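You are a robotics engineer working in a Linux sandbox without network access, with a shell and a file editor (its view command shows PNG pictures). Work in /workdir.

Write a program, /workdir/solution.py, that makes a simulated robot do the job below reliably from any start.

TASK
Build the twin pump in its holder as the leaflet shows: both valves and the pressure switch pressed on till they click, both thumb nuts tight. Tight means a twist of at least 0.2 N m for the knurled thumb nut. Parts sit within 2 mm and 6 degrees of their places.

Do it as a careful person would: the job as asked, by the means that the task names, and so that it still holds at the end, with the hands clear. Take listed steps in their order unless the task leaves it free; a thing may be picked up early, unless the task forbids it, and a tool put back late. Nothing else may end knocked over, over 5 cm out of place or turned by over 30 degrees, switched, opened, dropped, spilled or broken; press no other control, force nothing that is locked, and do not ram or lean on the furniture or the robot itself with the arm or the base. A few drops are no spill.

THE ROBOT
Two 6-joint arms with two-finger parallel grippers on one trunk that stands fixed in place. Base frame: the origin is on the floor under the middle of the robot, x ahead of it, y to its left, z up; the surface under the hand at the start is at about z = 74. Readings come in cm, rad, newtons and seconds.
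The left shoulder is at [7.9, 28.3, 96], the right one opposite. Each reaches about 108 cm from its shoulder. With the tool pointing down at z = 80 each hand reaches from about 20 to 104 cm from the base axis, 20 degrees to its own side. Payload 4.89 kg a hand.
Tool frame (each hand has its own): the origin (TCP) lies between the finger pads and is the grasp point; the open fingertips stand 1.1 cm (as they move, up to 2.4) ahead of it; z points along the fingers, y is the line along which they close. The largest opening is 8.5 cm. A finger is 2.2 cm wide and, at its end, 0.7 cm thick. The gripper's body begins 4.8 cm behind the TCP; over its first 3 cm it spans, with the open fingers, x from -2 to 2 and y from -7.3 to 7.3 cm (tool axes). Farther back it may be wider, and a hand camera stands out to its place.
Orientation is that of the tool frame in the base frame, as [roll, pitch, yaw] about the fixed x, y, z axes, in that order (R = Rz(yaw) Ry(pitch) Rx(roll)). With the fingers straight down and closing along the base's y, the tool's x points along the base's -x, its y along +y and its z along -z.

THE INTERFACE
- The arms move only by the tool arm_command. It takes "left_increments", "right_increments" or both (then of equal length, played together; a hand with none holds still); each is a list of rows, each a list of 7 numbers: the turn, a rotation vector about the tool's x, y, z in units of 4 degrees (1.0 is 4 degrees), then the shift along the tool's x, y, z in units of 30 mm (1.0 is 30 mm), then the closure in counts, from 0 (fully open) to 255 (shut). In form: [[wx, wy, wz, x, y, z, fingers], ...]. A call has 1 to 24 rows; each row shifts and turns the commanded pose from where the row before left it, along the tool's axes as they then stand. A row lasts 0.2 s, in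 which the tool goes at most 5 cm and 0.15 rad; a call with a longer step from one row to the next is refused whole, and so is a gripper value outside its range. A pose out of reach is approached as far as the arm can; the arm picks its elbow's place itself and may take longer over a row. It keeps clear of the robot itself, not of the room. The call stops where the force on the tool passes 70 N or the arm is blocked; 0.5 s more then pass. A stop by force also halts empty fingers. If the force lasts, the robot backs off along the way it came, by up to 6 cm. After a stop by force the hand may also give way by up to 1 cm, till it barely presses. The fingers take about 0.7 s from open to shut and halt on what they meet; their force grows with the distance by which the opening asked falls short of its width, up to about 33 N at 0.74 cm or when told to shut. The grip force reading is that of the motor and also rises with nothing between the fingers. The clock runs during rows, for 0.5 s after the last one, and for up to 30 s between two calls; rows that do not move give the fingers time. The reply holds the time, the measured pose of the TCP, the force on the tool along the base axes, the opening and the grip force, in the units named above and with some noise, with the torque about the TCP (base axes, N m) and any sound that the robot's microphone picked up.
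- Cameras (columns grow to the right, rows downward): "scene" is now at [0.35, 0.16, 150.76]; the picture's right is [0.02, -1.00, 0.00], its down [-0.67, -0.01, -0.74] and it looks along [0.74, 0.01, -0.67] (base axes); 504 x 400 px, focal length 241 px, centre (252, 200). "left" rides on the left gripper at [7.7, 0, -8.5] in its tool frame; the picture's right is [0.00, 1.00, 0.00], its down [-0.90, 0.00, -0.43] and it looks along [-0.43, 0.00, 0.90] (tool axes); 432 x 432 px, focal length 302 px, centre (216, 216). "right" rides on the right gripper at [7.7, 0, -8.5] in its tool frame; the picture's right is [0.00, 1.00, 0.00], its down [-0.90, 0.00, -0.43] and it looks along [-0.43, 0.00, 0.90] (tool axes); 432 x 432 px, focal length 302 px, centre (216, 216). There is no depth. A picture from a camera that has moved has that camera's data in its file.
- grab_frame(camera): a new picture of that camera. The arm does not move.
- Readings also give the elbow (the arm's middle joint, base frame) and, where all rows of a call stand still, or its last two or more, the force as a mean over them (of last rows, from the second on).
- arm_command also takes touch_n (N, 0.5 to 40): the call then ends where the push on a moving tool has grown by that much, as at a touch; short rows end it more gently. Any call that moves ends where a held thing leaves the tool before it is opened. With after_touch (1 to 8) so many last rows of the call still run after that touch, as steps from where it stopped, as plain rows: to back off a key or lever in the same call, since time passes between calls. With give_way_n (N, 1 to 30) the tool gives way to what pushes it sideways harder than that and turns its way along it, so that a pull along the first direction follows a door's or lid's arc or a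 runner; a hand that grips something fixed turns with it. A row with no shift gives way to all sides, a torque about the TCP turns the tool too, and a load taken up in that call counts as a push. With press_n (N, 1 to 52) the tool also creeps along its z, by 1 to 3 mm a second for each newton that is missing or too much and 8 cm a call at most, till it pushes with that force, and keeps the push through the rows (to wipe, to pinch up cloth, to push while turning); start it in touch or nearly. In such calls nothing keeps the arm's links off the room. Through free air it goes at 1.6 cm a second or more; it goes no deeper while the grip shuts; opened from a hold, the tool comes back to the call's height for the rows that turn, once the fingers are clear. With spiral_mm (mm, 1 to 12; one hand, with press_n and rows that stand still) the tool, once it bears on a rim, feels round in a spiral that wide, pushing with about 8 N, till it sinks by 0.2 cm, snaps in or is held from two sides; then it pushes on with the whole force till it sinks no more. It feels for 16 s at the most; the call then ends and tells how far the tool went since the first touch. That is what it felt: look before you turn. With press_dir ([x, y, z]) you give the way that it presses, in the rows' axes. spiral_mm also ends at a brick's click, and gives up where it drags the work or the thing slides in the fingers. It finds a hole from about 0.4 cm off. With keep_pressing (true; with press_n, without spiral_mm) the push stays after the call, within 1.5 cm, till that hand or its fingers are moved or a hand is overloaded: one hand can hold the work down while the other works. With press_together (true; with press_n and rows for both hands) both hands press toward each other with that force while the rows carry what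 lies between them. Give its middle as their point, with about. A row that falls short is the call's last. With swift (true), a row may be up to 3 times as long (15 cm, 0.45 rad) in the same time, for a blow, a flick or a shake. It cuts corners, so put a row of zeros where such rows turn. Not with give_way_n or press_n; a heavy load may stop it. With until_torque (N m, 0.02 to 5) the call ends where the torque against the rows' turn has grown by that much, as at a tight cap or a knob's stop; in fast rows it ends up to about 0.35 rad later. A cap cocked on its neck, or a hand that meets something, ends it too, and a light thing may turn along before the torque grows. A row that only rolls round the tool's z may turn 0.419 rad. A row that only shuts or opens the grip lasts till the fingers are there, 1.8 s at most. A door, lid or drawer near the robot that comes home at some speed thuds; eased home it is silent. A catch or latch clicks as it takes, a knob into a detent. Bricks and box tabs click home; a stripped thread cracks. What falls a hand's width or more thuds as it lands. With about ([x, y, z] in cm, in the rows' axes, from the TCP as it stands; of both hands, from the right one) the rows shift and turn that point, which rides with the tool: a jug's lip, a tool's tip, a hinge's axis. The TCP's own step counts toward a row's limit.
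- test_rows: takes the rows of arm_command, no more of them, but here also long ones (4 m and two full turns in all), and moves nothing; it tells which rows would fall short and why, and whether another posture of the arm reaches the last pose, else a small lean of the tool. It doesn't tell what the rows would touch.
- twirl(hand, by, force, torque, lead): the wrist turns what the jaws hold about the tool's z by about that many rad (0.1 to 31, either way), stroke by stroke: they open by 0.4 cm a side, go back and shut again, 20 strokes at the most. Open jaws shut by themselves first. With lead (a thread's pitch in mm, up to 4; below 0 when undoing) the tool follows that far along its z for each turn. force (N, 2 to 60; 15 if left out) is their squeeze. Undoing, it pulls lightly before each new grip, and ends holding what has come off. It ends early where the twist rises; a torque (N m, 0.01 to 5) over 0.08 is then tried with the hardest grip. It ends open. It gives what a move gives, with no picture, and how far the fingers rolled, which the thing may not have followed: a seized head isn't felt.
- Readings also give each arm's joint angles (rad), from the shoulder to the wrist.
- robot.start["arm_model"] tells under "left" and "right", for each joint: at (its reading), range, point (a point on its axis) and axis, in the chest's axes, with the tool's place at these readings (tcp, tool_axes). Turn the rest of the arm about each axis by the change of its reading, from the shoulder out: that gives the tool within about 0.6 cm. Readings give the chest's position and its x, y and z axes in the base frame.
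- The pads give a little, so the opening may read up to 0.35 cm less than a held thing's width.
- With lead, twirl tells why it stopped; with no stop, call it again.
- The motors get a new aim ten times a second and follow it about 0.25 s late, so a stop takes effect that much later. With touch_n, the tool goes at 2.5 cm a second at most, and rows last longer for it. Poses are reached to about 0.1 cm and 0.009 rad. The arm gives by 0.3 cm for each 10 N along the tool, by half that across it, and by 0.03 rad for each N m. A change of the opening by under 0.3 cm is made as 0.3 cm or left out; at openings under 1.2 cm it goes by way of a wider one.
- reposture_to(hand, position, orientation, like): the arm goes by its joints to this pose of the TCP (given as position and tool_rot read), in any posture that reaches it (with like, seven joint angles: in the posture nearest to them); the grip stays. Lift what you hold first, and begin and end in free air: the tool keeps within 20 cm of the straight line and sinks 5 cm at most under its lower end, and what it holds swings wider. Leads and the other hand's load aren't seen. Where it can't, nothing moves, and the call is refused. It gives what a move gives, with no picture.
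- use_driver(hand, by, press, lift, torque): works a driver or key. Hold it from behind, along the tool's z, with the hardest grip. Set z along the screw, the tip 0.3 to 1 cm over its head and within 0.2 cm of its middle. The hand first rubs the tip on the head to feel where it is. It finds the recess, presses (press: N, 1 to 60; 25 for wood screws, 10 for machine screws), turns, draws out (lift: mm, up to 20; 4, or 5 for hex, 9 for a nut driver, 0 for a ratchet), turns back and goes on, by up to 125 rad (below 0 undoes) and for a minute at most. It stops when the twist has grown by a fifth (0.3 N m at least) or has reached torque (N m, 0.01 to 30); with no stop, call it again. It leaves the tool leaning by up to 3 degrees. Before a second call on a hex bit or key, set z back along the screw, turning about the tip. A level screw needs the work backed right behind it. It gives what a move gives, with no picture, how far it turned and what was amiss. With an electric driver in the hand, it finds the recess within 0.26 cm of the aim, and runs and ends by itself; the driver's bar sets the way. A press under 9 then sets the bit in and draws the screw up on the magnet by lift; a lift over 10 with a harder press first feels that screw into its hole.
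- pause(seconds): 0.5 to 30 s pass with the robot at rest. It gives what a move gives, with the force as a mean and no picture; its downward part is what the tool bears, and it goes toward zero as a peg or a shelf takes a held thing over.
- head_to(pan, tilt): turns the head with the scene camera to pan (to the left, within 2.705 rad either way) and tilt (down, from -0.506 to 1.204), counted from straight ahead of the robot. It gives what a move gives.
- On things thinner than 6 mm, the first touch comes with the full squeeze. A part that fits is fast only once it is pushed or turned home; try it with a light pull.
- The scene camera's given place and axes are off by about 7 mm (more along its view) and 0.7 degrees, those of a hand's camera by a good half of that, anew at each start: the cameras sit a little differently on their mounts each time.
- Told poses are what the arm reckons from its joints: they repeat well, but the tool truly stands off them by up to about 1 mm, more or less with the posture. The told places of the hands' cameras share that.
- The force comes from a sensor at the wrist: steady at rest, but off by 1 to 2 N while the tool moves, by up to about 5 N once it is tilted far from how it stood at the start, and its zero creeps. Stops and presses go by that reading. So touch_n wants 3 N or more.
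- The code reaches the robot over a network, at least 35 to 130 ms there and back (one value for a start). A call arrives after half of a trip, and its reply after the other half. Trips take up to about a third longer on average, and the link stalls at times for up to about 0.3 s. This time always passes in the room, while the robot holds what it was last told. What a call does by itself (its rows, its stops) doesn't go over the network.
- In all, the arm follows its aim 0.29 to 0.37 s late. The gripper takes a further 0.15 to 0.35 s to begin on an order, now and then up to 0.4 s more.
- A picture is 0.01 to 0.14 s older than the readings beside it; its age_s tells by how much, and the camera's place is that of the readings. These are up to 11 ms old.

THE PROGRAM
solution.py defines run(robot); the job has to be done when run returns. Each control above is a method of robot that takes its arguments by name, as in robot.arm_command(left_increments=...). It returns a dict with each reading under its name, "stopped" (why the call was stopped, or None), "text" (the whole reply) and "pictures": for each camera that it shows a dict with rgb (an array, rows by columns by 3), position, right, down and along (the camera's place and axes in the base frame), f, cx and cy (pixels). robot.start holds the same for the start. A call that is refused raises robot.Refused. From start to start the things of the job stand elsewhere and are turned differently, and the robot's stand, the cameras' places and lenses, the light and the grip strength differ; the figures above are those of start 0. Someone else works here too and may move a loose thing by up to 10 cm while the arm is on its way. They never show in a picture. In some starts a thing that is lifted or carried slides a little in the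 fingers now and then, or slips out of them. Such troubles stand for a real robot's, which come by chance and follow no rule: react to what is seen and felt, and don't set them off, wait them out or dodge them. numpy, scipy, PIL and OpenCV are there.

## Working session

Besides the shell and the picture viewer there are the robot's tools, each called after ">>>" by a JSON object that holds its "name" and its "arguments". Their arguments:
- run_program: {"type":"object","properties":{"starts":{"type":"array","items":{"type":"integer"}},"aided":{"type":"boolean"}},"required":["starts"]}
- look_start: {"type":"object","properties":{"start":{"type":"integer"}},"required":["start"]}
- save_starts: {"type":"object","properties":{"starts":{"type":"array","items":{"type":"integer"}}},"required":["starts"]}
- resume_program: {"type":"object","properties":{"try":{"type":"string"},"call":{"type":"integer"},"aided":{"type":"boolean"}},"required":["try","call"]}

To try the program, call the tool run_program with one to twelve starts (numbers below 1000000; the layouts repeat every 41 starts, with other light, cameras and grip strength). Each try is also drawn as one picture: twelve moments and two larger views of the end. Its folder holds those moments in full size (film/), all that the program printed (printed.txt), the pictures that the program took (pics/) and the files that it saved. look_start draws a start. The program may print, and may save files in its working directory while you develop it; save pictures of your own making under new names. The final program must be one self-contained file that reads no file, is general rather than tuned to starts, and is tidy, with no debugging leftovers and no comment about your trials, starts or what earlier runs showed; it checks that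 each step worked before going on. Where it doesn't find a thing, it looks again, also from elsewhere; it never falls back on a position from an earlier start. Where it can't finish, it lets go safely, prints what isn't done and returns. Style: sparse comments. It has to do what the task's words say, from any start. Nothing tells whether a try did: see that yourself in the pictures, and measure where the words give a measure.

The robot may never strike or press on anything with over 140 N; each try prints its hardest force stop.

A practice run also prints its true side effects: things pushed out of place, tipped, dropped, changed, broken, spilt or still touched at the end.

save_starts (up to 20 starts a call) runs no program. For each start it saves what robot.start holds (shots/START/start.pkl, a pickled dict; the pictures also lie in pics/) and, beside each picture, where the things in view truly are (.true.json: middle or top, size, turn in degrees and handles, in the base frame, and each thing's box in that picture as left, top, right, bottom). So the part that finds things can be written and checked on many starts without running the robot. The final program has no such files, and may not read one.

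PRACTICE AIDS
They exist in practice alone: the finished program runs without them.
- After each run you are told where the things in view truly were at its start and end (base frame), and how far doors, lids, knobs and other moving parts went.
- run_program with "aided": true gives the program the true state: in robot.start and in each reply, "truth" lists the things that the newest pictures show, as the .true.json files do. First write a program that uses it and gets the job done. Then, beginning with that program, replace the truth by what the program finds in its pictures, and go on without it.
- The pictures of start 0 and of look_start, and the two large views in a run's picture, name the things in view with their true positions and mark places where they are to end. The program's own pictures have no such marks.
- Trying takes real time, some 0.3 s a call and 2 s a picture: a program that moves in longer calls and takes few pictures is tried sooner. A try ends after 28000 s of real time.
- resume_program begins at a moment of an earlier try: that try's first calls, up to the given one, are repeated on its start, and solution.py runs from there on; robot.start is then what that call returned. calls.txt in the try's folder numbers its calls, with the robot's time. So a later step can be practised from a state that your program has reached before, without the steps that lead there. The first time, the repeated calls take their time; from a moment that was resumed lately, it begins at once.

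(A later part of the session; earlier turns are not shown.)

View /workdir/pics/t.png

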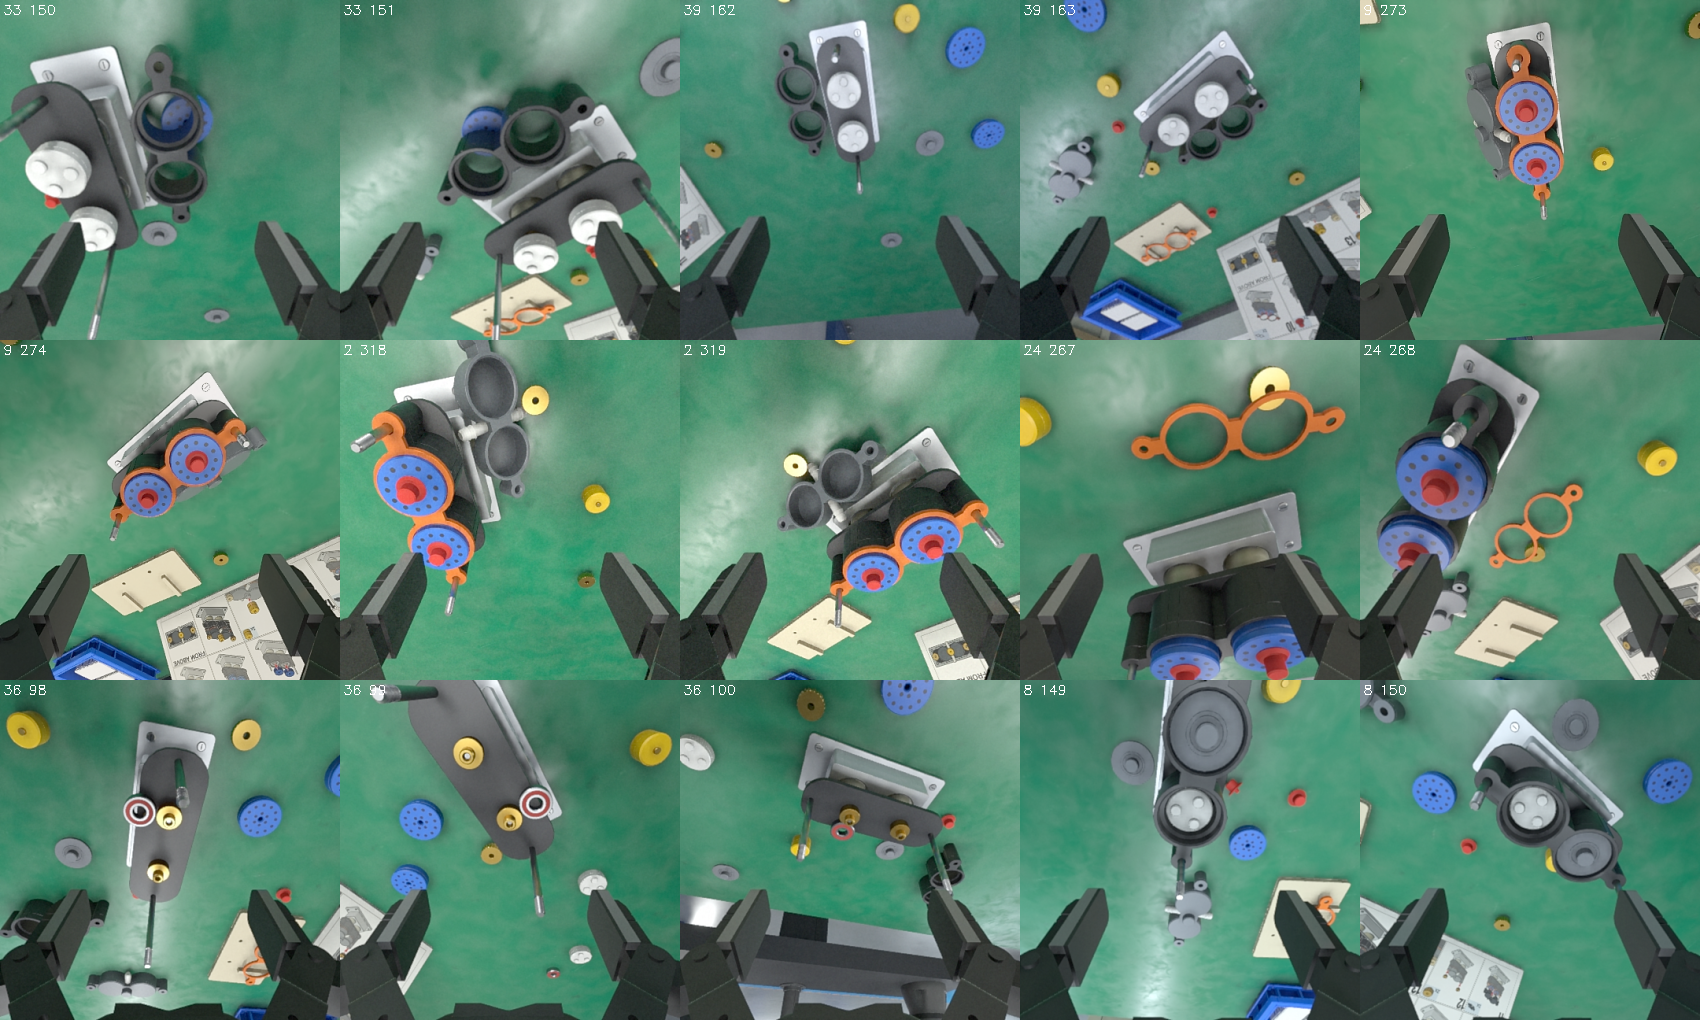

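```bash
cd /workdir && wc -l src/*.py && cat src/s1_geometry.py src/s2_parts.py
```

```text
  203 src/s1_geometry.py
  153 src/s2_parts.py
  431 src/s3_vision.py
  202 src/s4_arm.py
  508 src/s5_job.py
 1497 total
"""Builds the twin pump in its holder. Lengths are in cm, angles in rad, poses are 4x4 matrices."""
from contextlib import suppress
from dataclasses import dataclass
from functools import cached_property, lru_cache
from itertools import product

import cv2
import numpy as np
from numpy import pi, radians
from numpy.linalg import inv, norm
from scipy.ndimage import gaussian_filter, gaussian_filter1d
from scipy.spatial.transform import Rotation

TABLE = 74.0
X, Y, Z = np.eye(3)


# ---------------------------------------------------------------- geometry

def shift(x=0.0, y=0.0, z=0.0):
    pose = np.eye(4)
    pose[:3, 3] = x, y, z
    return pose


def turn(vector):
    pose = np.eye(4)
    pose[:3, :3] = cv2.Rodrigues(np.asarray(vector, float))[0]
    return pose


def turned(pose, vector, about):
    return shift(*about) @ turn(vector) @ shift(*-np.asarray(about)) @ pose


def rotation_of(pose):
    return Rotation.from_matrix(pose[:3, :3]).as_rotvec()


def apply(pose, points):
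    return np.asarray(points, float) @ pose[:3, :3].T + pose[:3, 3]


def unit(v):
    return v / np.maximum(norm(v, axis=-1, keepdims=True), 1e-9)


def wrap(angle, period=2 * pi):
    return (angle + period / 2) % period - period / 2


def yaw_of(pose):
    return np.arctan2(pose[1, 0], pose[0, 0])


def tilt_of(pose):
    return np.arccos(np.clip(pose[2, 2], -1, 1))


def levelled(pose, z=None):
    return shift(*pose[:2, 3], pose[2, 3] if z is None else z) @ turn(yaw_of(pose) * Z)


@dataclass
class Slab:
    """An upright prism whose plan is a rectangle (half sides hx, hy) grown by r."""
    r: float
    z0: float
    z1: float
    x: float = 0.0
    y: float = 0.0
    hx: float = 0.0
    hy: float = 0.0

    def plan_distance(self, p):
        a, b = abs(p[..., 0] - self.x) - self.hx, abs(p[..., 1] - self.y) - self.hy
        return corner_distance(a, b) - self.r

    def distance(self, p):
        return corner_distance(self.plan_distance(p), np.maximum(self.z0 - p[..., 2], p[..., 2] - self.z1))

    def outline(self, z):
        """Evenly spaced points round the slab at height z, and their outward normals."""
        quarter = np.linspace(0, pi / 2, 25)
        angle = np.concatenate([quarter + k * pi / 2 for k in range(4)] + [[0]])
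        signs = np.vstack([np.repeat([[1, 1], [-1, 1], [-1, -1], [1, -1]], 25, 0), [1, 1]])
        normal = np.stack([np.cos(angle), np.sin(angle)], 1)
        path = signs * [self.hx, self.hy] + self.r * normal + [self.x, self.y]
        run = np.append(0, np.cumsum(norm(np.diff(path, axis=0), axis=1)))
        count = int(15 * np.sqrt(run[-1]))
        at = (np.arange(count) + 0.5) * run[-1] / count
        x, y, nx, ny = (np.interp(at, run, column) for column in np.hstack([path, normal]).T)
        return np.stack([x, y, 0 * x + z], 1), np.stack([nx, ny, 0 * x], 1)


def corner_distance(a, b):
    return np.sqrt(np.maximum(a, 0) ** 2 + np.maximum(b, 0) ** 2) + np.minimum(np.maximum(a, b), 0)


def twice(r, z0, z1, x=0.0, y=0.0, **half):
    return [Slab(r, z0, z1, s * x, s * y, **half) for s in (1, -1)]


class Shape:
    """Solid slabs less hollow ones. Marks are flat slabs whose outlines show on a face."""

    def __init__(self, solids, holes=(), marks=()):
        self.solids, self.holes, self.marks = solids, holes, marks
        self.top = max(s.z1 for s in solids)
        self.radius = max(np.hypot(abs(s.x) + s.hx, abs(s.y) + s.hy) + s.r for s in solids)
        self.middle = Z * (self.top + min(s.z0 for s in solids)) / 2
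        self.reach = np.hypot(self.radius, self.top - self.middle[2])

    def distance(self, p):
        d = np.min([s.distance(p) for s in self.solids], 0)
        for hole in self.holes:
            d = np.maximum(d, -np.maximum(hole.plan_distance(p), np.maximum(hole.z0 - p[..., 2], p[..., 2] - hole.z1) - 0.1))
        return d

    def hides(self, points, eye):
        ray = eye - points
        far = np.minimum(norm(ray, axis=1), norm(points - self.middle, axis=1) + self.reach)
        steps = 0.1 + far[:, None, None] * np.linspace(0, 1, 40)[:, None] ** 1.5
        return (self.distance(points[:, None] + steps * unit(ray)[:, None]) < -0.02).any(1)

    @cached_property
    def rims(self):
        """Rows of point and tangent along the level edges."""
        rows = []
        for slabs, outward in ((self.solids, 1), (self.holes, -1), (self.marks, 0)):
            for slab, up in product(slabs, (1, -1)):
                p, n = slab.outline(slab.z1 if up > 0 else slab.z0)
                side, face = 0.05 * outward * n, 0.03 * up * Z
                keep = (self.distance(p - side + face) > 0) & (self.distance(p - side - face) < 0)
                if outward:
                    keep &= self.distance(p + side - face) > 0
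                rows.append(np.column_stack([p, np.cross(Z, n)])[keep])
        return np.vstack(rows)

    def edges(self, eye):
        rows = [self.rims]
        for s in self.solids:
            if s.hx == s.hy == 0 and s.z1 - s.z0 > 0.3 and s.plan_distance(eye) > 1:
                dx, dy = eye[0] - s.x, eye[1] - s.y
                angles = np.arctan2(dy, dx) + np.array([1, -1]) * np.arccos(s.r / np.hypot(dx, dy))
                heights = np.linspace(s.z0 + 0.1, s.z1 - 0.1, int(7 * np.sqrt(s.z1 - s.z0)))
                rows.append([[s.x + s.r * np.cos(a), s.y + s.r * np.sin(a), z, *Z] for a in angles for z in heights])
        rows = np.vstack(rows)
        rows = rows[~self.hides(rows[:, :3], eye)]
        return rows[:, :3], rows[:, 3:]

    def surface(self, step):
        found = []
        for s in self.solids:
            w, d = s.hx + s.r, s.hy + s.r
            spans = (s.x - w, s.x + w), (s.y - d, s.y + d), (s.z0, s.z1)
            grid = np.meshgrid(*(np.linspace(a, b, int(np.ceil((b - a) / step)) + 1) for a, b in spans))
            p = np.stack(grid, -1).reshape(-1, 3)
            core = np.clip(p, [s.x - s.hx, s.y - s.hy, s.z0], [s.x + s.hx, s.y + s.hy, s.z1])
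            p = core + unit(p - core) * np.minimum(norm(p - core, axis=1, keepdims=True), s.r)
            found.append(p[abs(self.distance(p)) < 0.01])
        return np.vstack(found)

    @cached_property
    def skin(self):
        return self.surface(np.clip(self.radius / 6, 0.2, 1.1))

    @cached_property
    def hulls(self):
        return [np.vstack([s.outline(s.z0)[0], s.outline(s.z1)[0]]) for s in self.solids]

    @cached_property
    def fine_skin(self):
        return self.surface(0.13)


class Relief:
    CORNER, SIZE = np.array([25.0, -70.0]), np.array([100.0, 140.0])

    def __init__(self, things, ground, cell=0.1):
        self.cell, self.grown = cell, {}
        size = np.round(self.SIZE / cell).astype(int)
        self.map = cv2.resize(ground, tuple(size[::-1]), interpolation=cv2.INTER_NEAREST)
        for thing in things:
            points = apply(thing.pose, thing.kind.shape.fine_skin)
            np.maximum.at(self.map, self.cells(points), points[:, 2].astype(np.float32))

    def cells(self, points):
        index = ((points[..., :2] - self.CORNER) / self.cell).astype(int).clip(0, np.subtract(self.map.shape, 1))
        return index[..., 0], index[..., 1]

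    def over(self, points, margin):
        """How high the points are over whatever lies within margin of them."""
        if margin not in self.grown:
            size = 2 * int(round(margin / self.cell)) + 1
            self.grown[margin] = cv2.dilate(self.map, cv2.getStructuringElement(cv2.MORPH_ELLIPSE, (size, size)))
        return points[..., 2] - self.grown[margin][self.cells(points)]

    def gap(self, points, margin):
        return self.over(points, margin).min()

    def blocks(self, point, eye):
        return self.gap(point + np.linspace(2.0, 16, 30)[:, None] * unit(eye - point), 0.5) < 0


# ---------------------------------------------------------------- the parts

SHAFT, STUD = 2.8, 6.78


@dataclass
class Grip:
    width: float
    level: float              # height of the place gripped
    depth: float              # how far the fingertips pass that place
    x: float = 0.0
    swing: tuple = (0, 0, 0)  # turns the closing line from the part's y


LENGTHWISE, BY_FACES = (0, 0, pi / 2), (pi / 2, 0, 0)


@dataclass(eq=False)
class Kind:
    """A part. Its frame has the origin under its middle, z up and x along its length."""
    name: str
    count: int
    tones: tuple
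    shape: Shape
    face: float        # height of the face that shows most from above
    grips: list = ()   # the first serves for fitting

    @property
    def round(self):
        return self.shape.radius < 3


HOLDER = Kind('holder', 1, ('white', 'grey'), Shape(
    [Slab(0.4, 0, 0.78, hx=7.95, hy=3.16), Slab(0.4, 0.78, 4.22, hx=5.11, hy=2.555)],
    twice(2.135, 0.9, 4.22, SHAFT)), 1.2)
BOARD = Kind('seal board', 1, ('wood', 'white'), Shape(
    [Slab(0.4, 0, 1.0, hx=9.1, hy=4.8)]), 1.0)
MOTOR = Kind('motor unit', 1, ('black',), Shape(
    [Slab(2.58, 5.9, 6.4, hx=5.15), *twice(1.85, 0.2, 5.9, SHAFT), *twice(0.6, 6.4, 6.55, SHAFT),
     *twice(0.25, 6.55, 7.9, SHAFT), *twice(0.3, 6.4, 13.9, STUD)]), 6.4,
    [Grip(5.2, 6.15, 0.85), Grip(5.2, 6.15, 0.85, SHAFT), Grip(3.7, 2.5, 0.8, SHAFT, LENGTHWISE)])
HUB = Kind('drive hub', 2, ('yellow',), Shape(
    [Slab(0.98, 0, 0.9), Slab(0.5, 0.9, 1.7)], [Slab(0.26, 0, 1.7)]), 0.9,
    [Grip(2.0, 0.55, 0.35)])
BEARING = Kind('bearing', 2, ('red', 'white', 'grey'), Shape(
    [Slab(1.27, 0, 0.8)], [Slab(0.53, 0, 0.8)], [Slab(0.74, 0, 0.8), Slab(1.07, 0, 0.8)]), 0.8,
    [Grip(2.56, 0.45, 0.3)])
WOBBLE = Kind('wobble plate', 2, ('white',), Shape(
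    [Slab(1.79, 0, 1.25), Slab(0.01, 1.25, 1.5)], [Slab(1.35, 0, 0.6)]), 1.25,
    [Grip(3.55, 0.7, 0.4)])
HOUSING = Kind('drive housing', 1, ('black',), Shape(
    [*twice(2.67, 0, 3.6, SHAFT), *twice(0.88, 0, 3.6, STUD), Slab(0, 0, 3.6, hx=6.3, hy=0.6),
     Slab(0, 0, 3.6, hx=1.0, hy=1.5)],
    [*twice(2.4, 2.8, 3.6, SHAFT), *twice(1.95, 0, 2.7, SHAFT), *twice(0.33, 0, 3.6, STUD)]), 3.6,
    [Grip(4.1, 2.7, 0.9), Grip(5.4, 1.8, 0.6, SHAFT), Grip(3.6, 1.8, 0.3, 0, BY_FACES)])
DIAPHRAGM = Kind('diaphragm', 2, ('grey',), Shape(
    [Slab(2.22, 0, 0.45), Slab(0.66, 0.45, 1.2)], marks=[Slab(0.68, 0.2, 0.45)]), 0.45,
    [Grip(1.35, 0.88, 0.33), Grip(4.56, 0.2, 0.35)])
PLATE = Kind('valve plate', 2, ('blue',), Shape(
    [Slab(2.25, 0, 1.4)], [Slab(0.26, 1.0, 1.4), Slab(1.5, 0, 0.9)]), 1.4,
    [Grip(4.55, 1.0, 0.35), Grip(4.55, 0.7, 0.4)])
VALVE = Kind('umbrella valve', 2, ('red',), Shape(
    [Slab(1.0, 0.42, 0.55), Slab(0.22, 0, 0.42), Slab(0.6, 0.55, 1.5)]), 0.8,
    [Grip(1.2, 1.15, 0.35), Grip(2.04, 0.45, 0.35)])
GASKET = Kind('gasket', 1, ('orange',), Shape(
    [*twice(2.69, 0, 0.4, SHAFT), *twice(0.88, 0, 0.4, STUD), Slab(0, 0, 0.4, hx=6.3, hy=0.4),
     Slab(0, 0, 0.4, hx=1.0, hy=1.0)],
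    [*twice(2.35, 0, 0.4, SHAFT), *twice(0.34, 0, 0.4, STUD)]), 0.4,
    [Grip(1.4, 0.2, 0.35, 0, LENGTHWISE)])
HEAD = Kind('pump head', 1, ('grey',), Shape(
    [*twice(2.7, 0, 2.07, SHAFT), *twice(0.89, 0, 2.2, STUD), Slab(0.95, 0, 3.1), Slab(0, 0, 0.8, hx=6.3, hy=0.6),
     Slab(0, 0, 2.07, hx=1.0, hy=1.2), Slab(0.1, 1.1, 1.9, hx=0.3, hy=3.7)],
    [*twice(0.33, 0, 2.2, STUD), *twice(2.35, 0, 1.4, SHAFT)]), 2.1,
    [Grip(1.92, 2.7, 0.4), Grip(5.4, 1.0, 0.6, SHAFT)])
NUT = Kind('thumb nut', 2, ('yellow',), Shape(
    [Slab(1.24, 0.45, 1.42), Slab(0.7, 0, 0.45)], [Slab(0.31, 0, 1.42)]), 1.4,
    [Grip(2.56, 0.9, 0.45)])
SWITCH = Kind('pressure switch', 1, ('yellow',), Shape(
    [Slab(1.38, 0, 2.12), Slab(0.29, 2.12, 2.52)], [Slab(1.0, 0, 0.8)]), 2.1,
    [Grip(2.8, 1.3, 0.5)])

KINDS = BOARD, MOTOR, HOUSING, HEAD, GASKET, PLATE, DIAPHRAGM, WOBBLE, SWITCH, NUT, BEARING, HUB, VALVE
DRUMS = HUB, WOBBLE, PLATE, NUT, SWITCH  # these can stand on their sides


@dataclass
class Step:
    kind: Kind
    place: float        # along the pump, from its middle
    height: float       # of the part's foot over the table when it is home
    entry: float        # how far above that it first meets the pump
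    guide: Kind         # the part that sets its place
    short: float = 0.0  # how far above home the hand gets it without force


def both(kind, place, *rest):
    return [Step(kind, side * place, *rest) for side in (1, -1)]


STEPS = [Step(MOTOR, 0, 0.78, 3.5, HOLDER),
         *both(HUB, SHAFT, 7.25, 1.45, MOTOR),
         *both(BEARING, SHAFT, 8.15, 0.8, HUB),
         *both(WOBBLE, SHAFT, 8.24, 0.7, BEARING),
         Step(HOUSING, 0, 7.15, 7.55, MOTOR),
         *both(DIAPHRAGM, SHAFT, 9.8, 0.95, HOUSING),
         *both(PLATE, SHAFT, 10.2, 0.8, HOUSING),
         *both(VALVE, SHAFT, 11.2, 0.4, PLATE, 0.1),
         Step(GASKET, 0, 10.75, 3.95, HOUSING, 1.0),
         Step(HEAD, 0, 11.13, 3.55, GASKET),
         *both(NUT, STUD, 13.32, 1.4, HEAD, 0.6),
         Step(SWITCH, 0, 13.3, 0.95, HEAD, 0.1)]


@dataclass(eq=False)
class Thing:
    kind: Kind
    pose: np.ndarray
    score: float = 1.0
    fell: bool = False  # it may lie in any way
    misses: tuple = ()  # tool poses at which taking it failed

    @property
    def middle(self):
        return apply(self.pose, self.kind.shape.middle)


def tip_lead(opening):
    """How far the fingertips stand ahead of the TCP."""
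    return float(np.interp(opening, [0, 0.9, 1.8, 3.1, 4.5, 5.8, 7.2, 8.5],
                           [2.39, 2.43, 2.43, 2.34, 2.17, 1.93, 1.58, 1.08]))


@lru_cache(maxsize=None)
def hand_shape(opening):
    """Pads, finger links, palm, wrist and camera in the tool frame."""
    tip, gap = tip_lead(opening), opening / 2

    def links(hx, y0, y1, z0, z1):
        y1 = min(y1, 7.3)
        return twice(0, z0, z1, y=(y0 + y1) / 2, hx=hx, hy=(y1 - y0) / 2)

    return Shape([*links(1.1, gap, gap + 0.75, tip - 3.8, tip), *links(0.9, gap, gap + 1.4, tip - 4.0, tip - 2.0),
                  *links(1.9, gap, gap + 3.0, tip - 6.0, tip - 4.0), *links(2.0, gap / 2, gap + 4.6, -6.4, tip - 5.8),
                  *links(2.0, 0, gap + 6.2, -9.0, -6.4), Slab(5.3, -20.0, -7.8),
                  Slab(0.5, -13.0, -7.8, x=8.0, hx=1.8, hy=1.8)])


@lru_cache(maxsize=None)
def hand_points(opening):
    solids = hand_shape(opening).solids
    return Shape(solids[:2]).surface(0.4), Shape(solids[2:]).surface(1.1)
```

```bash
cd /workdir && cat src/s3_vision.py
```

```text
# ---------------------------------------------------------------- pictures

CAMERA, CAMERA_PITCH = np.array([7.7, 0, -8.5]), radians(25.5)


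class View:
    def __init__(self, picture, tool, opening, mount):
        self.rgb, self.f = np.asarray(picture['rgb'], np.uint8), picture['f']
        self.centre = np.array([picture['cx'], picture['cy']]) - 0.5
        self.told = np.eye(4)
        self.told[:3] = np.column_stack([picture['right'], picture['down'], picture['along'], apply(tool, CAMERA)])
        self.tool, self.fingers, self.mount = tool, Shape(hand_shape(round(opening, 1)).solids[:10]), mount

    @property
    def pose(self):
        return self.told @ self.mount

    @property
    def eye(self):
        return self.pose[:3, 3]

    def project(self, points):
        p = apply(inv(self.pose), points)
        return self.centre + self.f * p[..., :2] / np.maximum(p[..., 2:], 0.3)

    @cached_property
    def clear(self):
        """1 where the hand is not in the picture."""
        mask = np.pad(np.ones(np.subtract(self.rgb.shape[:2], 2), np.uint8), 1)
        for s in self.fingers.solids:
            corners = list(product((s.x - s.hx, s.x + s.hx), (s.y - s.hy, s.y + s.hy), (s.z0, s.z1)))
            cv2.fillConvexPoly(mask, cv2.convexHull(self.project(apply(self.tool, corners)).astype(np.int32)), 0)
        return cv2.erode(mask, np.ones((7, 7), np.uint8))

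    @cached_property
    def tones(self):
        """Masks of the colours that the parts have. Brightness counts against the green mat's."""
        smooth = cv2.GaussianBlur(self.rgb.astype(np.float32), (0, 0), 0.8)
        hue, sat, val = cv2.split(cv2.cvtColor(smooth, cv2.COLOR_RGB2HSV))
        mat = (hue > 115) & (hue < 178) & (sat > 0.16)
        level = val / (np.median(val[mat & (self.clear > 0)]) if (mat & (self.clear > 0)).any() else 100)
        plain = ~mat & (sat < 0.36)
        return {'mat': mat,
                'red': ((hue < 11) | (hue > 335)) & (sat > 0.36),
                'orange': (hue >= 11) & (hue < 31) & (sat > 0.5),
                'yellow': (hue >= 31) & (hue < 115) & (sat > np.where(hue < 70, 0.42, 0.6)),
                'wood': (hue > 15) & (hue < 115) & (sat < 0.5) & (level > 1),
                'blue': (hue > 200) & (hue < 250) & (sat > 0.4),
                'white': plain & (level > 1.05),
                'grey': plain & (level > 0.5) & (level < 1.6),
                'black': plain & (level < 0.95) | (level < 0.3)}

    def tone(self, names):
        return np.any([self.tones[name] for name in names], 0).astype(np.uint8)

    def beside(self, things):
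        """1 where neither the hand nor any of the things is in the picture."""
        mask = self.clear.copy()
        for thing in things:
            for points in thing.kind.shape.hulls if (thing.middle - self.eye) @ self.pose[:3, 2] > 6 else ():
                cv2.fillConvexPoly(mask, cv2.convexHull(self.project(apply(thing.pose, points)).astype(np.int32)), 0)
        return cv2.erode(mask, np.ones((5, 5), np.uint8))

    @cached_property
    def slopes(self):
        smooth = cv2.GaussianBlur(self.rgb.astype(np.float32), (0, 0), 0.6)
        gx, gy = cv2.Sobel(smooth, -1, 1, 0, scale=1 / 8), cv2.Sobel(smooth, -1, 0, 1, scale=1 / 8)
        xx, yy, xy = (gx * gx).sum(2), (gy * gy).sum(2), (gx * gy).sum(2)
        scale = cv2.dilate(xx + yy, np.ones((3, 3))) + 6 * np.median(xx + yy) + 4
        return np.dstack([xx - yy, 2 * xy]) / scale[..., None]

    def edge_pixels(self, points, tangents):
        at = self.project(points)
        along = unit(self.project(points + 0.01 * tangents) - at)
        return at, along[:, ::-1] * [1, -1]

    def edge_match(self, at, normal):
        """Near 1 where the picture has an edge across normal."""
        field, (nx, ny) = sample(self.slopes, at), normal.T
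        return field[..., 0] * (nx * nx - ny * ny) + field[..., 1] * 2 * nx * ny

    def edge_offsets(self, at, normal, span):
        """Pixels along each normal to the best edge within span, and how clear that edge is."""
        steps = np.arange(-span - 2, span + 2.01, 0.25)
        line = at[:, None] + steps[:, None] * normal[:, None]
        aside = normal[:, None, ::-1] * [1, -1]
        profile = sum(sample(self.rgb, line + k * aside, cv2.INTER_CUBIC).astype(np.float32) for k in (-1, 0, 1))
        slope = norm(gaussian_filter1d(profile, 2, axis=1, order=1), axis=2)
        peak = (slope >= np.roll(slope, 1, 1)) & (slope > np.roll(slope, -1, 1)) & (abs(steps) <= span)
        clarity = np.maximum(self.edge_match(line.swapaxes(0, 1), normal).T, 0) * peak
        best = (clarity * np.sqrt(slope) * np.exp(-(steps / span) ** 2)).argmax(1).clip(1, len(steps) - 2)
        rows = np.arange(len(at))
        a, b, c = (slope[rows, best + k] for k in (-1, 0, 1))
        return steps[best] + np.clip((a - c) / (a - 2 * b + c - 1e-6), -1, 1) / 8, clarity[rows, best]


def sample(image, at, how=cv2.INTER_LINEAR):
    grid = np.ascontiguousarray(at.reshape(len(at), -1, 2), np.float32)
    return cv2.remap(image, grid, None, how).reshape(at.shape[:-1] + image.shape[2:])


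class Sighting:
    """The edges of a shape that one view shows, given the other things that may be in the way."""

    def __init__(self, view, shape, pose, others=(), held=False):
        self.view, self.held = view, held
        self.blocks = [(view.fingers, view.tool)] if held else [(t.kind.shape, t.pose) for t in others]
        points, tangents = shape.edges(apply(inv(pose), view.eye))
        seen = self.shows(apply(pose, points))
        self.points, self.tangents, self.share = points[seen], tangents[seen], seen.sum() / max(len(seen), 1)

    def shows(self, points):
        if not len(points):
            return np.zeros(0, bool)
        frame = np.ones_like(self.view.clear) if self.held else self.view.clear
        seen = sample(frame, self.view.project(points), cv2.INTER_NEAREST) > 0
        for shape, pose in self.blocks:
            local, eye = apply(inv(pose), points), apply(inv(pose), self.view.eye)
            if (norm(np.cross(unit(local - eye), shape.middle - eye), axis=1) < shape.reach)[seen].any():
                seen &= ~shape.hides(local, eye)
        return seen

    def near(self, spot, radius):
        keep = (norm((self.points - spot)[:, :2], axis=1) < radius) & (self.points[:, 2] > spot[2] - 1.6)
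        self.points, self.tangents = self.points[keep], self.tangents[keep]
        return self

    def thinned(self, factor):
        self.points, self.tangents = self.points[::factor], self.tangents[::factor]
        return self

    def trace(self, pose):
        """Keeps the edges that the picture has, and moves the points onto them."""
        fitted = refine(slide(pose, [self], 0.15), [self])
        slope, points, offset, weight = self.equations(fitted, 1.5)
        points = apply(inv(pose), points + slope * (offset / (slope ** 2).sum(1))[:, None])
        self.points, self.tangents = points[weight > 0], self.tangents[weight > 0]
        return self

    def pixels(self, pose):
        return self.view.edge_pixels(apply(pose, self.points), self.tangents @ pose[:3, :3].T)

    def equations(self, pose, span):
        """Weighted rows that tie each edge's offset to a shift and a turn about the base origin."""
        at, normal = self.pixels(pose)
        offset, clarity = self.view.edge_offsets(at, normal, span)
        camera, points = self.view.pose, apply(pose, self.points)
        depth = (points - camera[:3, 3]) @ camera[:3, 2]
        slope = np.column_stack([self.view.f * normal, -((at - self.view.centre) * normal).sum(1)])
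        slope = slope @ camera[:3, :3].T / depth[:, None]
        return slope, points, offset, clarity * (clarity > 0.25)


def robust_step(rows, offsets, weights, stiffness, drift, scale):
    """Least squares that discounts outliers, with springs that pull each unknown's drift back."""
    step = np.zeros(rows.shape[1])
    for softness in (4, 2, 1, 1):
        w = weights / (1 + ((offsets - rows @ step) / (scale * softness)) ** 2)
        step = np.linalg.solve(rows.T * w @ rows + np.diag(stiffness), rows.T @ (w * offsets) - stiffness * drift)
    return step


def sightings(kind, pose, views, most=None, **how):
    near = [v for v in views if (abs(v.project(apply(pose, kind.shape.middle)) - v.centre) < 1.1 * v.centre).all()]
    found = [Sighting(view, kind.shape, pose, **how) for view in near[:most]]
    return [s for s in found if s.share > 0.3 and len(s.points) > 8]


def slide(pose, seen, span, yaws=(0.0,), heights=(0.0,), ticks=21):
    """The level shift within span, the turn and the lift at which the edges match best."""
    shifts = np.unique(np.linspace(-span, span, ticks))
    moves = np.array(list(product(shifts, shifts, heights)))
    tried = []
    for yaw in yaws:
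        start, total = turned(pose, yaw * Z, pose[:3, 3]), 0
        for s in seen:
            at = s.view.project(apply(start, s.points) + moves[:, None])
            total = total + s.view.edge_match(at, s.pixels(start)[1]).sum(1)
        tried.append((total.max(), shift(*moves[total.argmax()]) @ start))
    return max(tried, key=lambda entry: entry[0])[1]


PLUMB = 0.02, 0.02, 1, 0.01, 0.01, 0.01
FLAT = 1, 1, 1e-4, 1e-5, 1e-5, 0.2
PARALLEL = 1, 1, 1, 1e-5, 1e-5, 1e-5
UPRIGHT = 1, 1, 1, 1e-5, 1e-5, 0.2
LOOSE = 1, 1, 1, 0.5, 0.5, 0.5


def refine(pose, seen, play=FLAT, spans=(2, 1.5, 1.5)):
    """Moves a pose until its edges lie on those of the pictures. play: how free each shift and turn is."""
    drift = np.zeros(6)
    for span in spans:
        slope, points, offsets, weights = (np.concatenate(c) for c in zip(*(s.equations(pose, span) for s in seen)))
        pivot = points.mean(0)
        rows = np.hstack([slope, np.cross(points - pivot, slope)])
        step = robust_step(rows, offsets, weights, 1 / np.square(play), drift, max(0.35, span / 5))
        pose, drift = shift(*step[:3]) @ turned(pose, step[3:], pivot), drift + step
    return pose


def edge_score(pose, seen):
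    found = [s.view.edge_offsets(*s.pixels(pose), 1.5) for s in seen]
    offsets, clarity = (np.concatenate(c) for c in zip(*found))
    return np.mean(np.minimum(clarity / 0.5, 1) * np.exp(-(offsets / 1.2) ** 2))


def tone_score(kind, pose, seen):
    hits = []
    for s in seen:
        skin = kind.shape.skin[::1 + len(kind.shape.skin) // 150]
        points = apply(pose, skin[~kind.shape.hides(skin, apply(inv(pose), s.view.eye))])
        tone = cv2.dilate(s.view.tone(kind.tones), np.ones((3, 3), np.uint8))
        hits.append(sample(tone, s.view.project(points))[s.shows(points)])
    return np.concatenate([*hits, [0]]).mean()


def calibrate(mount, views, holder):
    """Corrects a camera's mount in place from several views of the holder, and returns the holder's pose."""
    seen = sightings(HOLDER, holder, views)
    guides = [refine(slide(holder, [s], 2.2, ticks=41), [s], (1, 1, 0.5, 1e-5, 1e-5, 0.1)) for s in seen]
    guides = [(s.pixels(guide)[0], edge_score(guide, [s]) ** 4) for s, guide in zip(seen, guides)]
    drift, play = np.zeros(9), np.array([0.5] * 3 + [0.01] * 3 + [1, 1, 0.1])
    for span in (10, 10, 5, 4, 3, 3, 2, 2, 1.5, 1.5):
        stack = []
        for s, (target, trust) in zip(seen, guides):
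            slope, points, offsets, weights = s.equations(holder, span)
            if span == 10:
                at, normal = s.pixels(holder)
                offsets, weights = ((target - at) * normal).sum(1), np.full(len(at), trust)
            axes = s.view.pose[:3, :3]
            rows = [-slope @ axes, -np.cross(points - s.view.eye, slope) @ axes,
                    slope[:, :2], np.cross(points - holder[:3, 3], slope)[:, 2:]]
            stack.append((np.hstack(rows), offsets, weights))
        step = robust_step(*(np.concatenate(c) for c in zip(*stack)), 1 / play ** 2, drift, max(0.35, span / 5))
        mount[:] = mount @ shift(*step[:3]) @ turn(step[3:6])
        holder, drift = shift(*step[6:8]) @ holder @ turn(step[8] * Z), drift + step
    return holder, edge_score(holder, seen)


def blobs(kind, views, centre, span, foot, most):
    """Upright poses, best first, at which the views show a patch of the kind's colour and plan."""
    cell = 0.25
    grid = np.mgrid[-span[0]:span[0]:cell, -span[1]:span[1]:cell, 0:1][..., 0].transpose(1, 2, 0)
    grid = grid + [*centre[:2], foot + kind.face]
    votes = looks = 0
    for view in views:
        at = view.project(grid)
        votes = votes + sample((view.tone(kind.tones) * view.clear).astype(np.float32), at)
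        looks = looks + sample(view.clear.astype(np.float32), at)
    mosaic = votes / np.maximum(looks, 1)
    half = int((kind.shape.radius + 1) / cell)
    patch = np.mgrid[-half:half + 1, -half:half + 1, 0:1][..., 0].transpose(1, 2, 0) * cell
    yaws = [0.0] if kind.round else np.arange(0, pi, radians(5))
    replies = []
    for yaw in yaws:
        local = apply(turn(-yaw * Z), patch)
        gap = np.min([s.plan_distance(local) for s in kind.shape.solids if s.z1 > kind.face - 0.5], 0)
        inside, ring = gap < 0, (gap > 0.3) & (gap < 1)
        for hole in kind.shape.holes:
            inside &= (hole.plan_distance(local) > 0) | (hole.z0 > 0) | (hole.z1 < 0.7 * kind.face)
        replies.append(cv2.filter2D(mosaic, -1, (inside / inside.sum() - 0.8 * ring / ring.sum()).astype(np.float32)))
    best, which = np.max(replies, 0), np.argmax(replies, 0)
    poses = []
    while len(poses) < most and best.max() > 0.12:
        at = np.unravel_index(best.argmax(), best.shape)
        poses.append(shift(*grid[at][:2], foot) @ turn(yaws[which[at]] * Z))
        best[norm(grid - grid[at], axis=2) < min(1.6 * kind.shape.radius, 2.5)] = 0
    return poses


def rated(kind, pose, seen):
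    enough = 0.35 if kind is MOTOR else 0.6
    return Thing(kind, pose, edge_score(pose, seen) * min(1, tone_score(kind, pose, seen) / enough) if seen else 0.0)


def standing(kind, pose, views, others=(), span=0.8):
    """Fits the kind near a pose, keeping its height and tilt."""
    near = sorted(views, key=lambda view: norm(view.eye - pose[:3, 3]))
    seen = sorted(sightings(kind, pose, near, 7, others=others), key=lambda s: -s.share)[:4]
    if seen:
        yaws = [0.0] if kind.round else radians(np.arange(-6, 7, 1.5))
        pose = refine(slide(pose, seen, span, yaws), seen, spans=(2.5, 1.5))
    return rated(kind, pose, seen)


def overlap(a, b):
    if BOARD in (a.kind, b.kind) and a.kind is not b.kind:
        return False
    small, large = sorted((a, b), key=lambda t: t.kind.shape.radius)
    local = apply(inv(large.pose), small.middle)
    solids = large.kind.shape.solids[large.kind is HOLDER:]
    return min(s.plan_distance(local) for s in solids) < min(small.kind.shape.radius / 2, 1)


def find_things(views, centre, span, known):
    found = []
    for small in (False, True):
        options, blocks = [], [t for t in known + found if t.kind.shape.top > 3]
        missing = {k: k.count - sum(t.kind is k for t in known) for k in KINDS if k.round == small}
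        for kind in (k for k in missing if missing[k] > 0):
            for foot in {GASKET: (1.7, 0), VALVE: (0, 0.65)}.get(kind, (0,)):
                poses = blobs(kind, views, centre, span, TABLE + foot, 8 if small else 3)
                options += [standing(kind, pose, views, blocks) for pose in poses]
        for thing in sorted(options, key=lambda t: -t.score):
            enough = 0.25 if thing.kind is VALVE else 0.42 if small else 0.33
            if thing.score > enough and missing[thing.kind] and not any(overlap(thing, t) for t in known + found):
                found.append(thing)
                missing[thing.kind] -= 1
    return found


def ground_heights(views, things):
    """A map of the table in which all else, such as the leaflet, rises steeply from its near edge."""
    grid = np.mgrid[0.25:Relief.SIZE[0]:0.5, 0.25:Relief.SIZE[1]:0.5, 0:1][..., 0].transpose(1, 2, 0)
    grid = grid + [*Relief.CORNER, TABLE]
    votes = 0
    for view in views:
        vote = np.where(view.tones['mat'], -2, 1).astype(np.float32)
        votes = votes + sample(view.beside(things) * vote, view.project(grid))
    foreign = cv2.morphologyEx((votes > 0.5).astype(np.uint8), cv2.MORPH_OPEN, np.ones((15, 15), np.uint8))
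    run = np.zeros(foreign.shape, np.float32)
    for row in range(1, len(run)):
        run[row] = (run[row - 1] + 0.5) * foreign[row]
    return TABLE + np.minimum(1.75 * run + foreign, 27).astype(np.float32)


def lumps(kind, views, centre, span, others, relief, most=1):
    """Places in space, best first, where the views agree on a lump of the kind's colour."""
    cell = max(0.3, span / 70)
    grid = np.mgrid[-span:span:cell, -span:span:cell, 0.2:16 if span < 20 else 3:cell].transpose(1, 2, 3, 0)
    grid = grid + [*centre[:2], TABLE]
    alike = [t for t in others if {*t.kind.tones, *kind.tones} <= {'white', 'grey', 'black', 'wood', *kind.tones}
             and ({'white', 'grey', 'black'} & {*kind.tones} or {*t.kind.tones} & {*kind.tones})]
    votes = looks = 0
    for view in views:
        at, free = view.project(grid), view.beside(alike).astype(np.float32)
        votes = votes + sample(view.tone(kind.tones) * (0.7 * free + 0.3 * view.clear).astype(np.float32), at)
        looks = looks + sample(view.clear.astype(np.float32), at)
    share = (votes / np.maximum(looks, 1.5)) ** 3 * (relief.over(grid, 0.1) > 0)
    size = min(kind.shape.radius, 2) / cell
    reply = gaussian_filter(share, size / 2, mode='constant') - gaussian_filter(share, 1.2 * size, mode='constant')
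    places = []
    while len(places) < most and reply.max() > 0.03:
        places.append(grid[np.unravel_index(reply.argmax(), reply.shape)])
        reply[norm(grid[..., :2] - places[-1][:2], axis=-1) < 1.5 * kind.shape.radius] = 0
    return places


def round_ways(kind, place):
    """The ways in which a round part can lie at a place."""
    for tilt in radians(np.arange(0, 181, 30)):
        for yaw in np.linspace(0, 2 * pi, max(1, int(12 * np.sin(tilt))), endpoint=False):
            yield shift(*place) @ turn(yaw * Z) @ turn(tilt * X) @ shift(*-kind.shape.middle)


def long_ways(kind, place, views, relief):
    """The ways in which a long part can lie with some piece of it at a place."""
    shape = kind.shape
    ways = [*product((0, 180), (0, 20, -20)), *product((35, 65, 90, 125, 235, 270, 295, 325), (0,))]
    plans = blobs(kind, views, place, (14, 14), place[2] - kind.face, 8)
    plans.sort(key=lambda p: norm(p[:2, 3] - place[:2]) > 6)
    for plan, (roll, tilt) in product(plans[:1], radians(ways)):
        pose = plan @ shift(z=kind.face) @ turn(tilt * Y) @ turn(roll * X) @ shift(*-shape.skin.mean(0))
        points = apply(pose, shape.skin)
        for drop in {0, round(points[:, 2].min() - TABLE, 1), round(relief.gap(points, 0.1), 1)}:
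            seen = sightings(kind, shift(z=-drop) @ pose, views)
            if seen and points[:, 2].min() - drop > TABLE - 0.1:
                yield slide(shift(z=-drop) @ pose, [s.thinned(3) for s in seen], 2, radians([-6, -3, 0, 3, 6]), ticks=31)


def tumbled(kind, place, views, others, relief):
    """The best fits of the kind at a place, begun from all the ways it can lie."""
    poses = round_ways(kind, place) if kind.round else long_ways(kind, place, views, relief)
    for spans, keep in (((10, 7, 5) if kind.round else (6, 4, 3), 14), ((5, 3, 2), 5)):
        fits = [free_fit(kind, pose, views, others if keep < 10 else (), spans) for pose in poses]
        poses = [pose for _, pose in sorted(fits, key=lambda fit: -fit[0])[:keep]]
    return poses


def free_fit(kind, pose, views, others, spans):
    """Fits all edges in all ways; returns how much speaks for the pose, and the pose."""
    seen = sightings(kind, pose, views, others=others)
    if not seen:
        return -1e6, pose
    pose = refine(pose, seen, LOOSE, spans)
    return (rated(kind, pose, seen).score - 0.3) * sum(len(s.points) for s in seen), pose


def recognise(guess, views, others, relief):
    """The thing's pose from close views, however it lies; None if it is not there."""
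    kind = guess.kind

    def unrest(pose):
        """Over 1 where a thing cannot lie so: in the table, in the air or far away."""
        points = apply(pose, kind.shape.skin)
        far = norm(apply(pose, kind.shape.middle)[:2] - guess.middle[:2]) > 1.5 * span
        return max((TABLE - 0.1 - points[:, 2].min()) / 0.2, relief.gap(points, 0.5), 0.15, 2 * far)

    def belief(fit):
        support, change, doubt = fit[0], inv(guess.pose) @ fit[1], unrest(fit[1])
        if guess.fell:
            surprise = min(doubt, 0.35) + 0.1 * (tilt_of(change) > 2.3)
        else:
            surprise = 0.2 * min(abs(change[2, 3]) + tilt_of(change), 1)
        return doubt < 1, support - abs(support) * surprise

    def best_of(starts):
        return max((free_fit(kind, start, views, others, (3, 2, 1.5, 1.5)) for start in starts), key=belief)[1]

    pose, seen, span = guess.pose, sightings(kind, guess.pose, views, others=others), kind.shape.radius + 2.5
    if seen:
        yaws = [0.0] if kind.round else radians(np.arange(-4.5, 5, 1.5))
        pose = best_of(slide(pose, seen, 0.8, yaws, heights) for heights in np.linspace(-0.9, 0.9, 15).reshape(5, 3))
    thing = rated(kind, pose, sightings(kind, pose, views, others=others))
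    if thing.score < 0.58 or guess.fell or tilt_of(pose) > radians(8):
        for place in lumps(kind, views, guess.middle, span, others, relief):
            upright = standing(kind, shift(*place[:2], TABLE), views, others).pose
            pose = best_of([pose, upright, *tumbled(kind, place, views, others, relief)])
        if kind in (BEARING, GASKET) and pose[2, 2] < 0:
            pose = pose @ turned(np.eye(4), pi * X, kind.shape.middle)
        thing = rated(kind, pose, sightings(kind, pose, views, others=others))
    if thing.score < (0.32 if kind in (NUT, MOTOR) and abs(pose[2, 2]) < 0.7 else 0.42) or unrest(pose) > 1:
        return None
    if tilt_of(pose) < radians(4.5 if kind.round else 3 if kind is GASKET else 1.5):
        thing.pose = levelled(pose @ shift(*kind.shape.middle)) @ shift(*-kind.shape.middle)
        if abs(pose[2, 3] - TABLE) < 0.28:
            thing.pose[2, 3] = TABLE
    return thing
```

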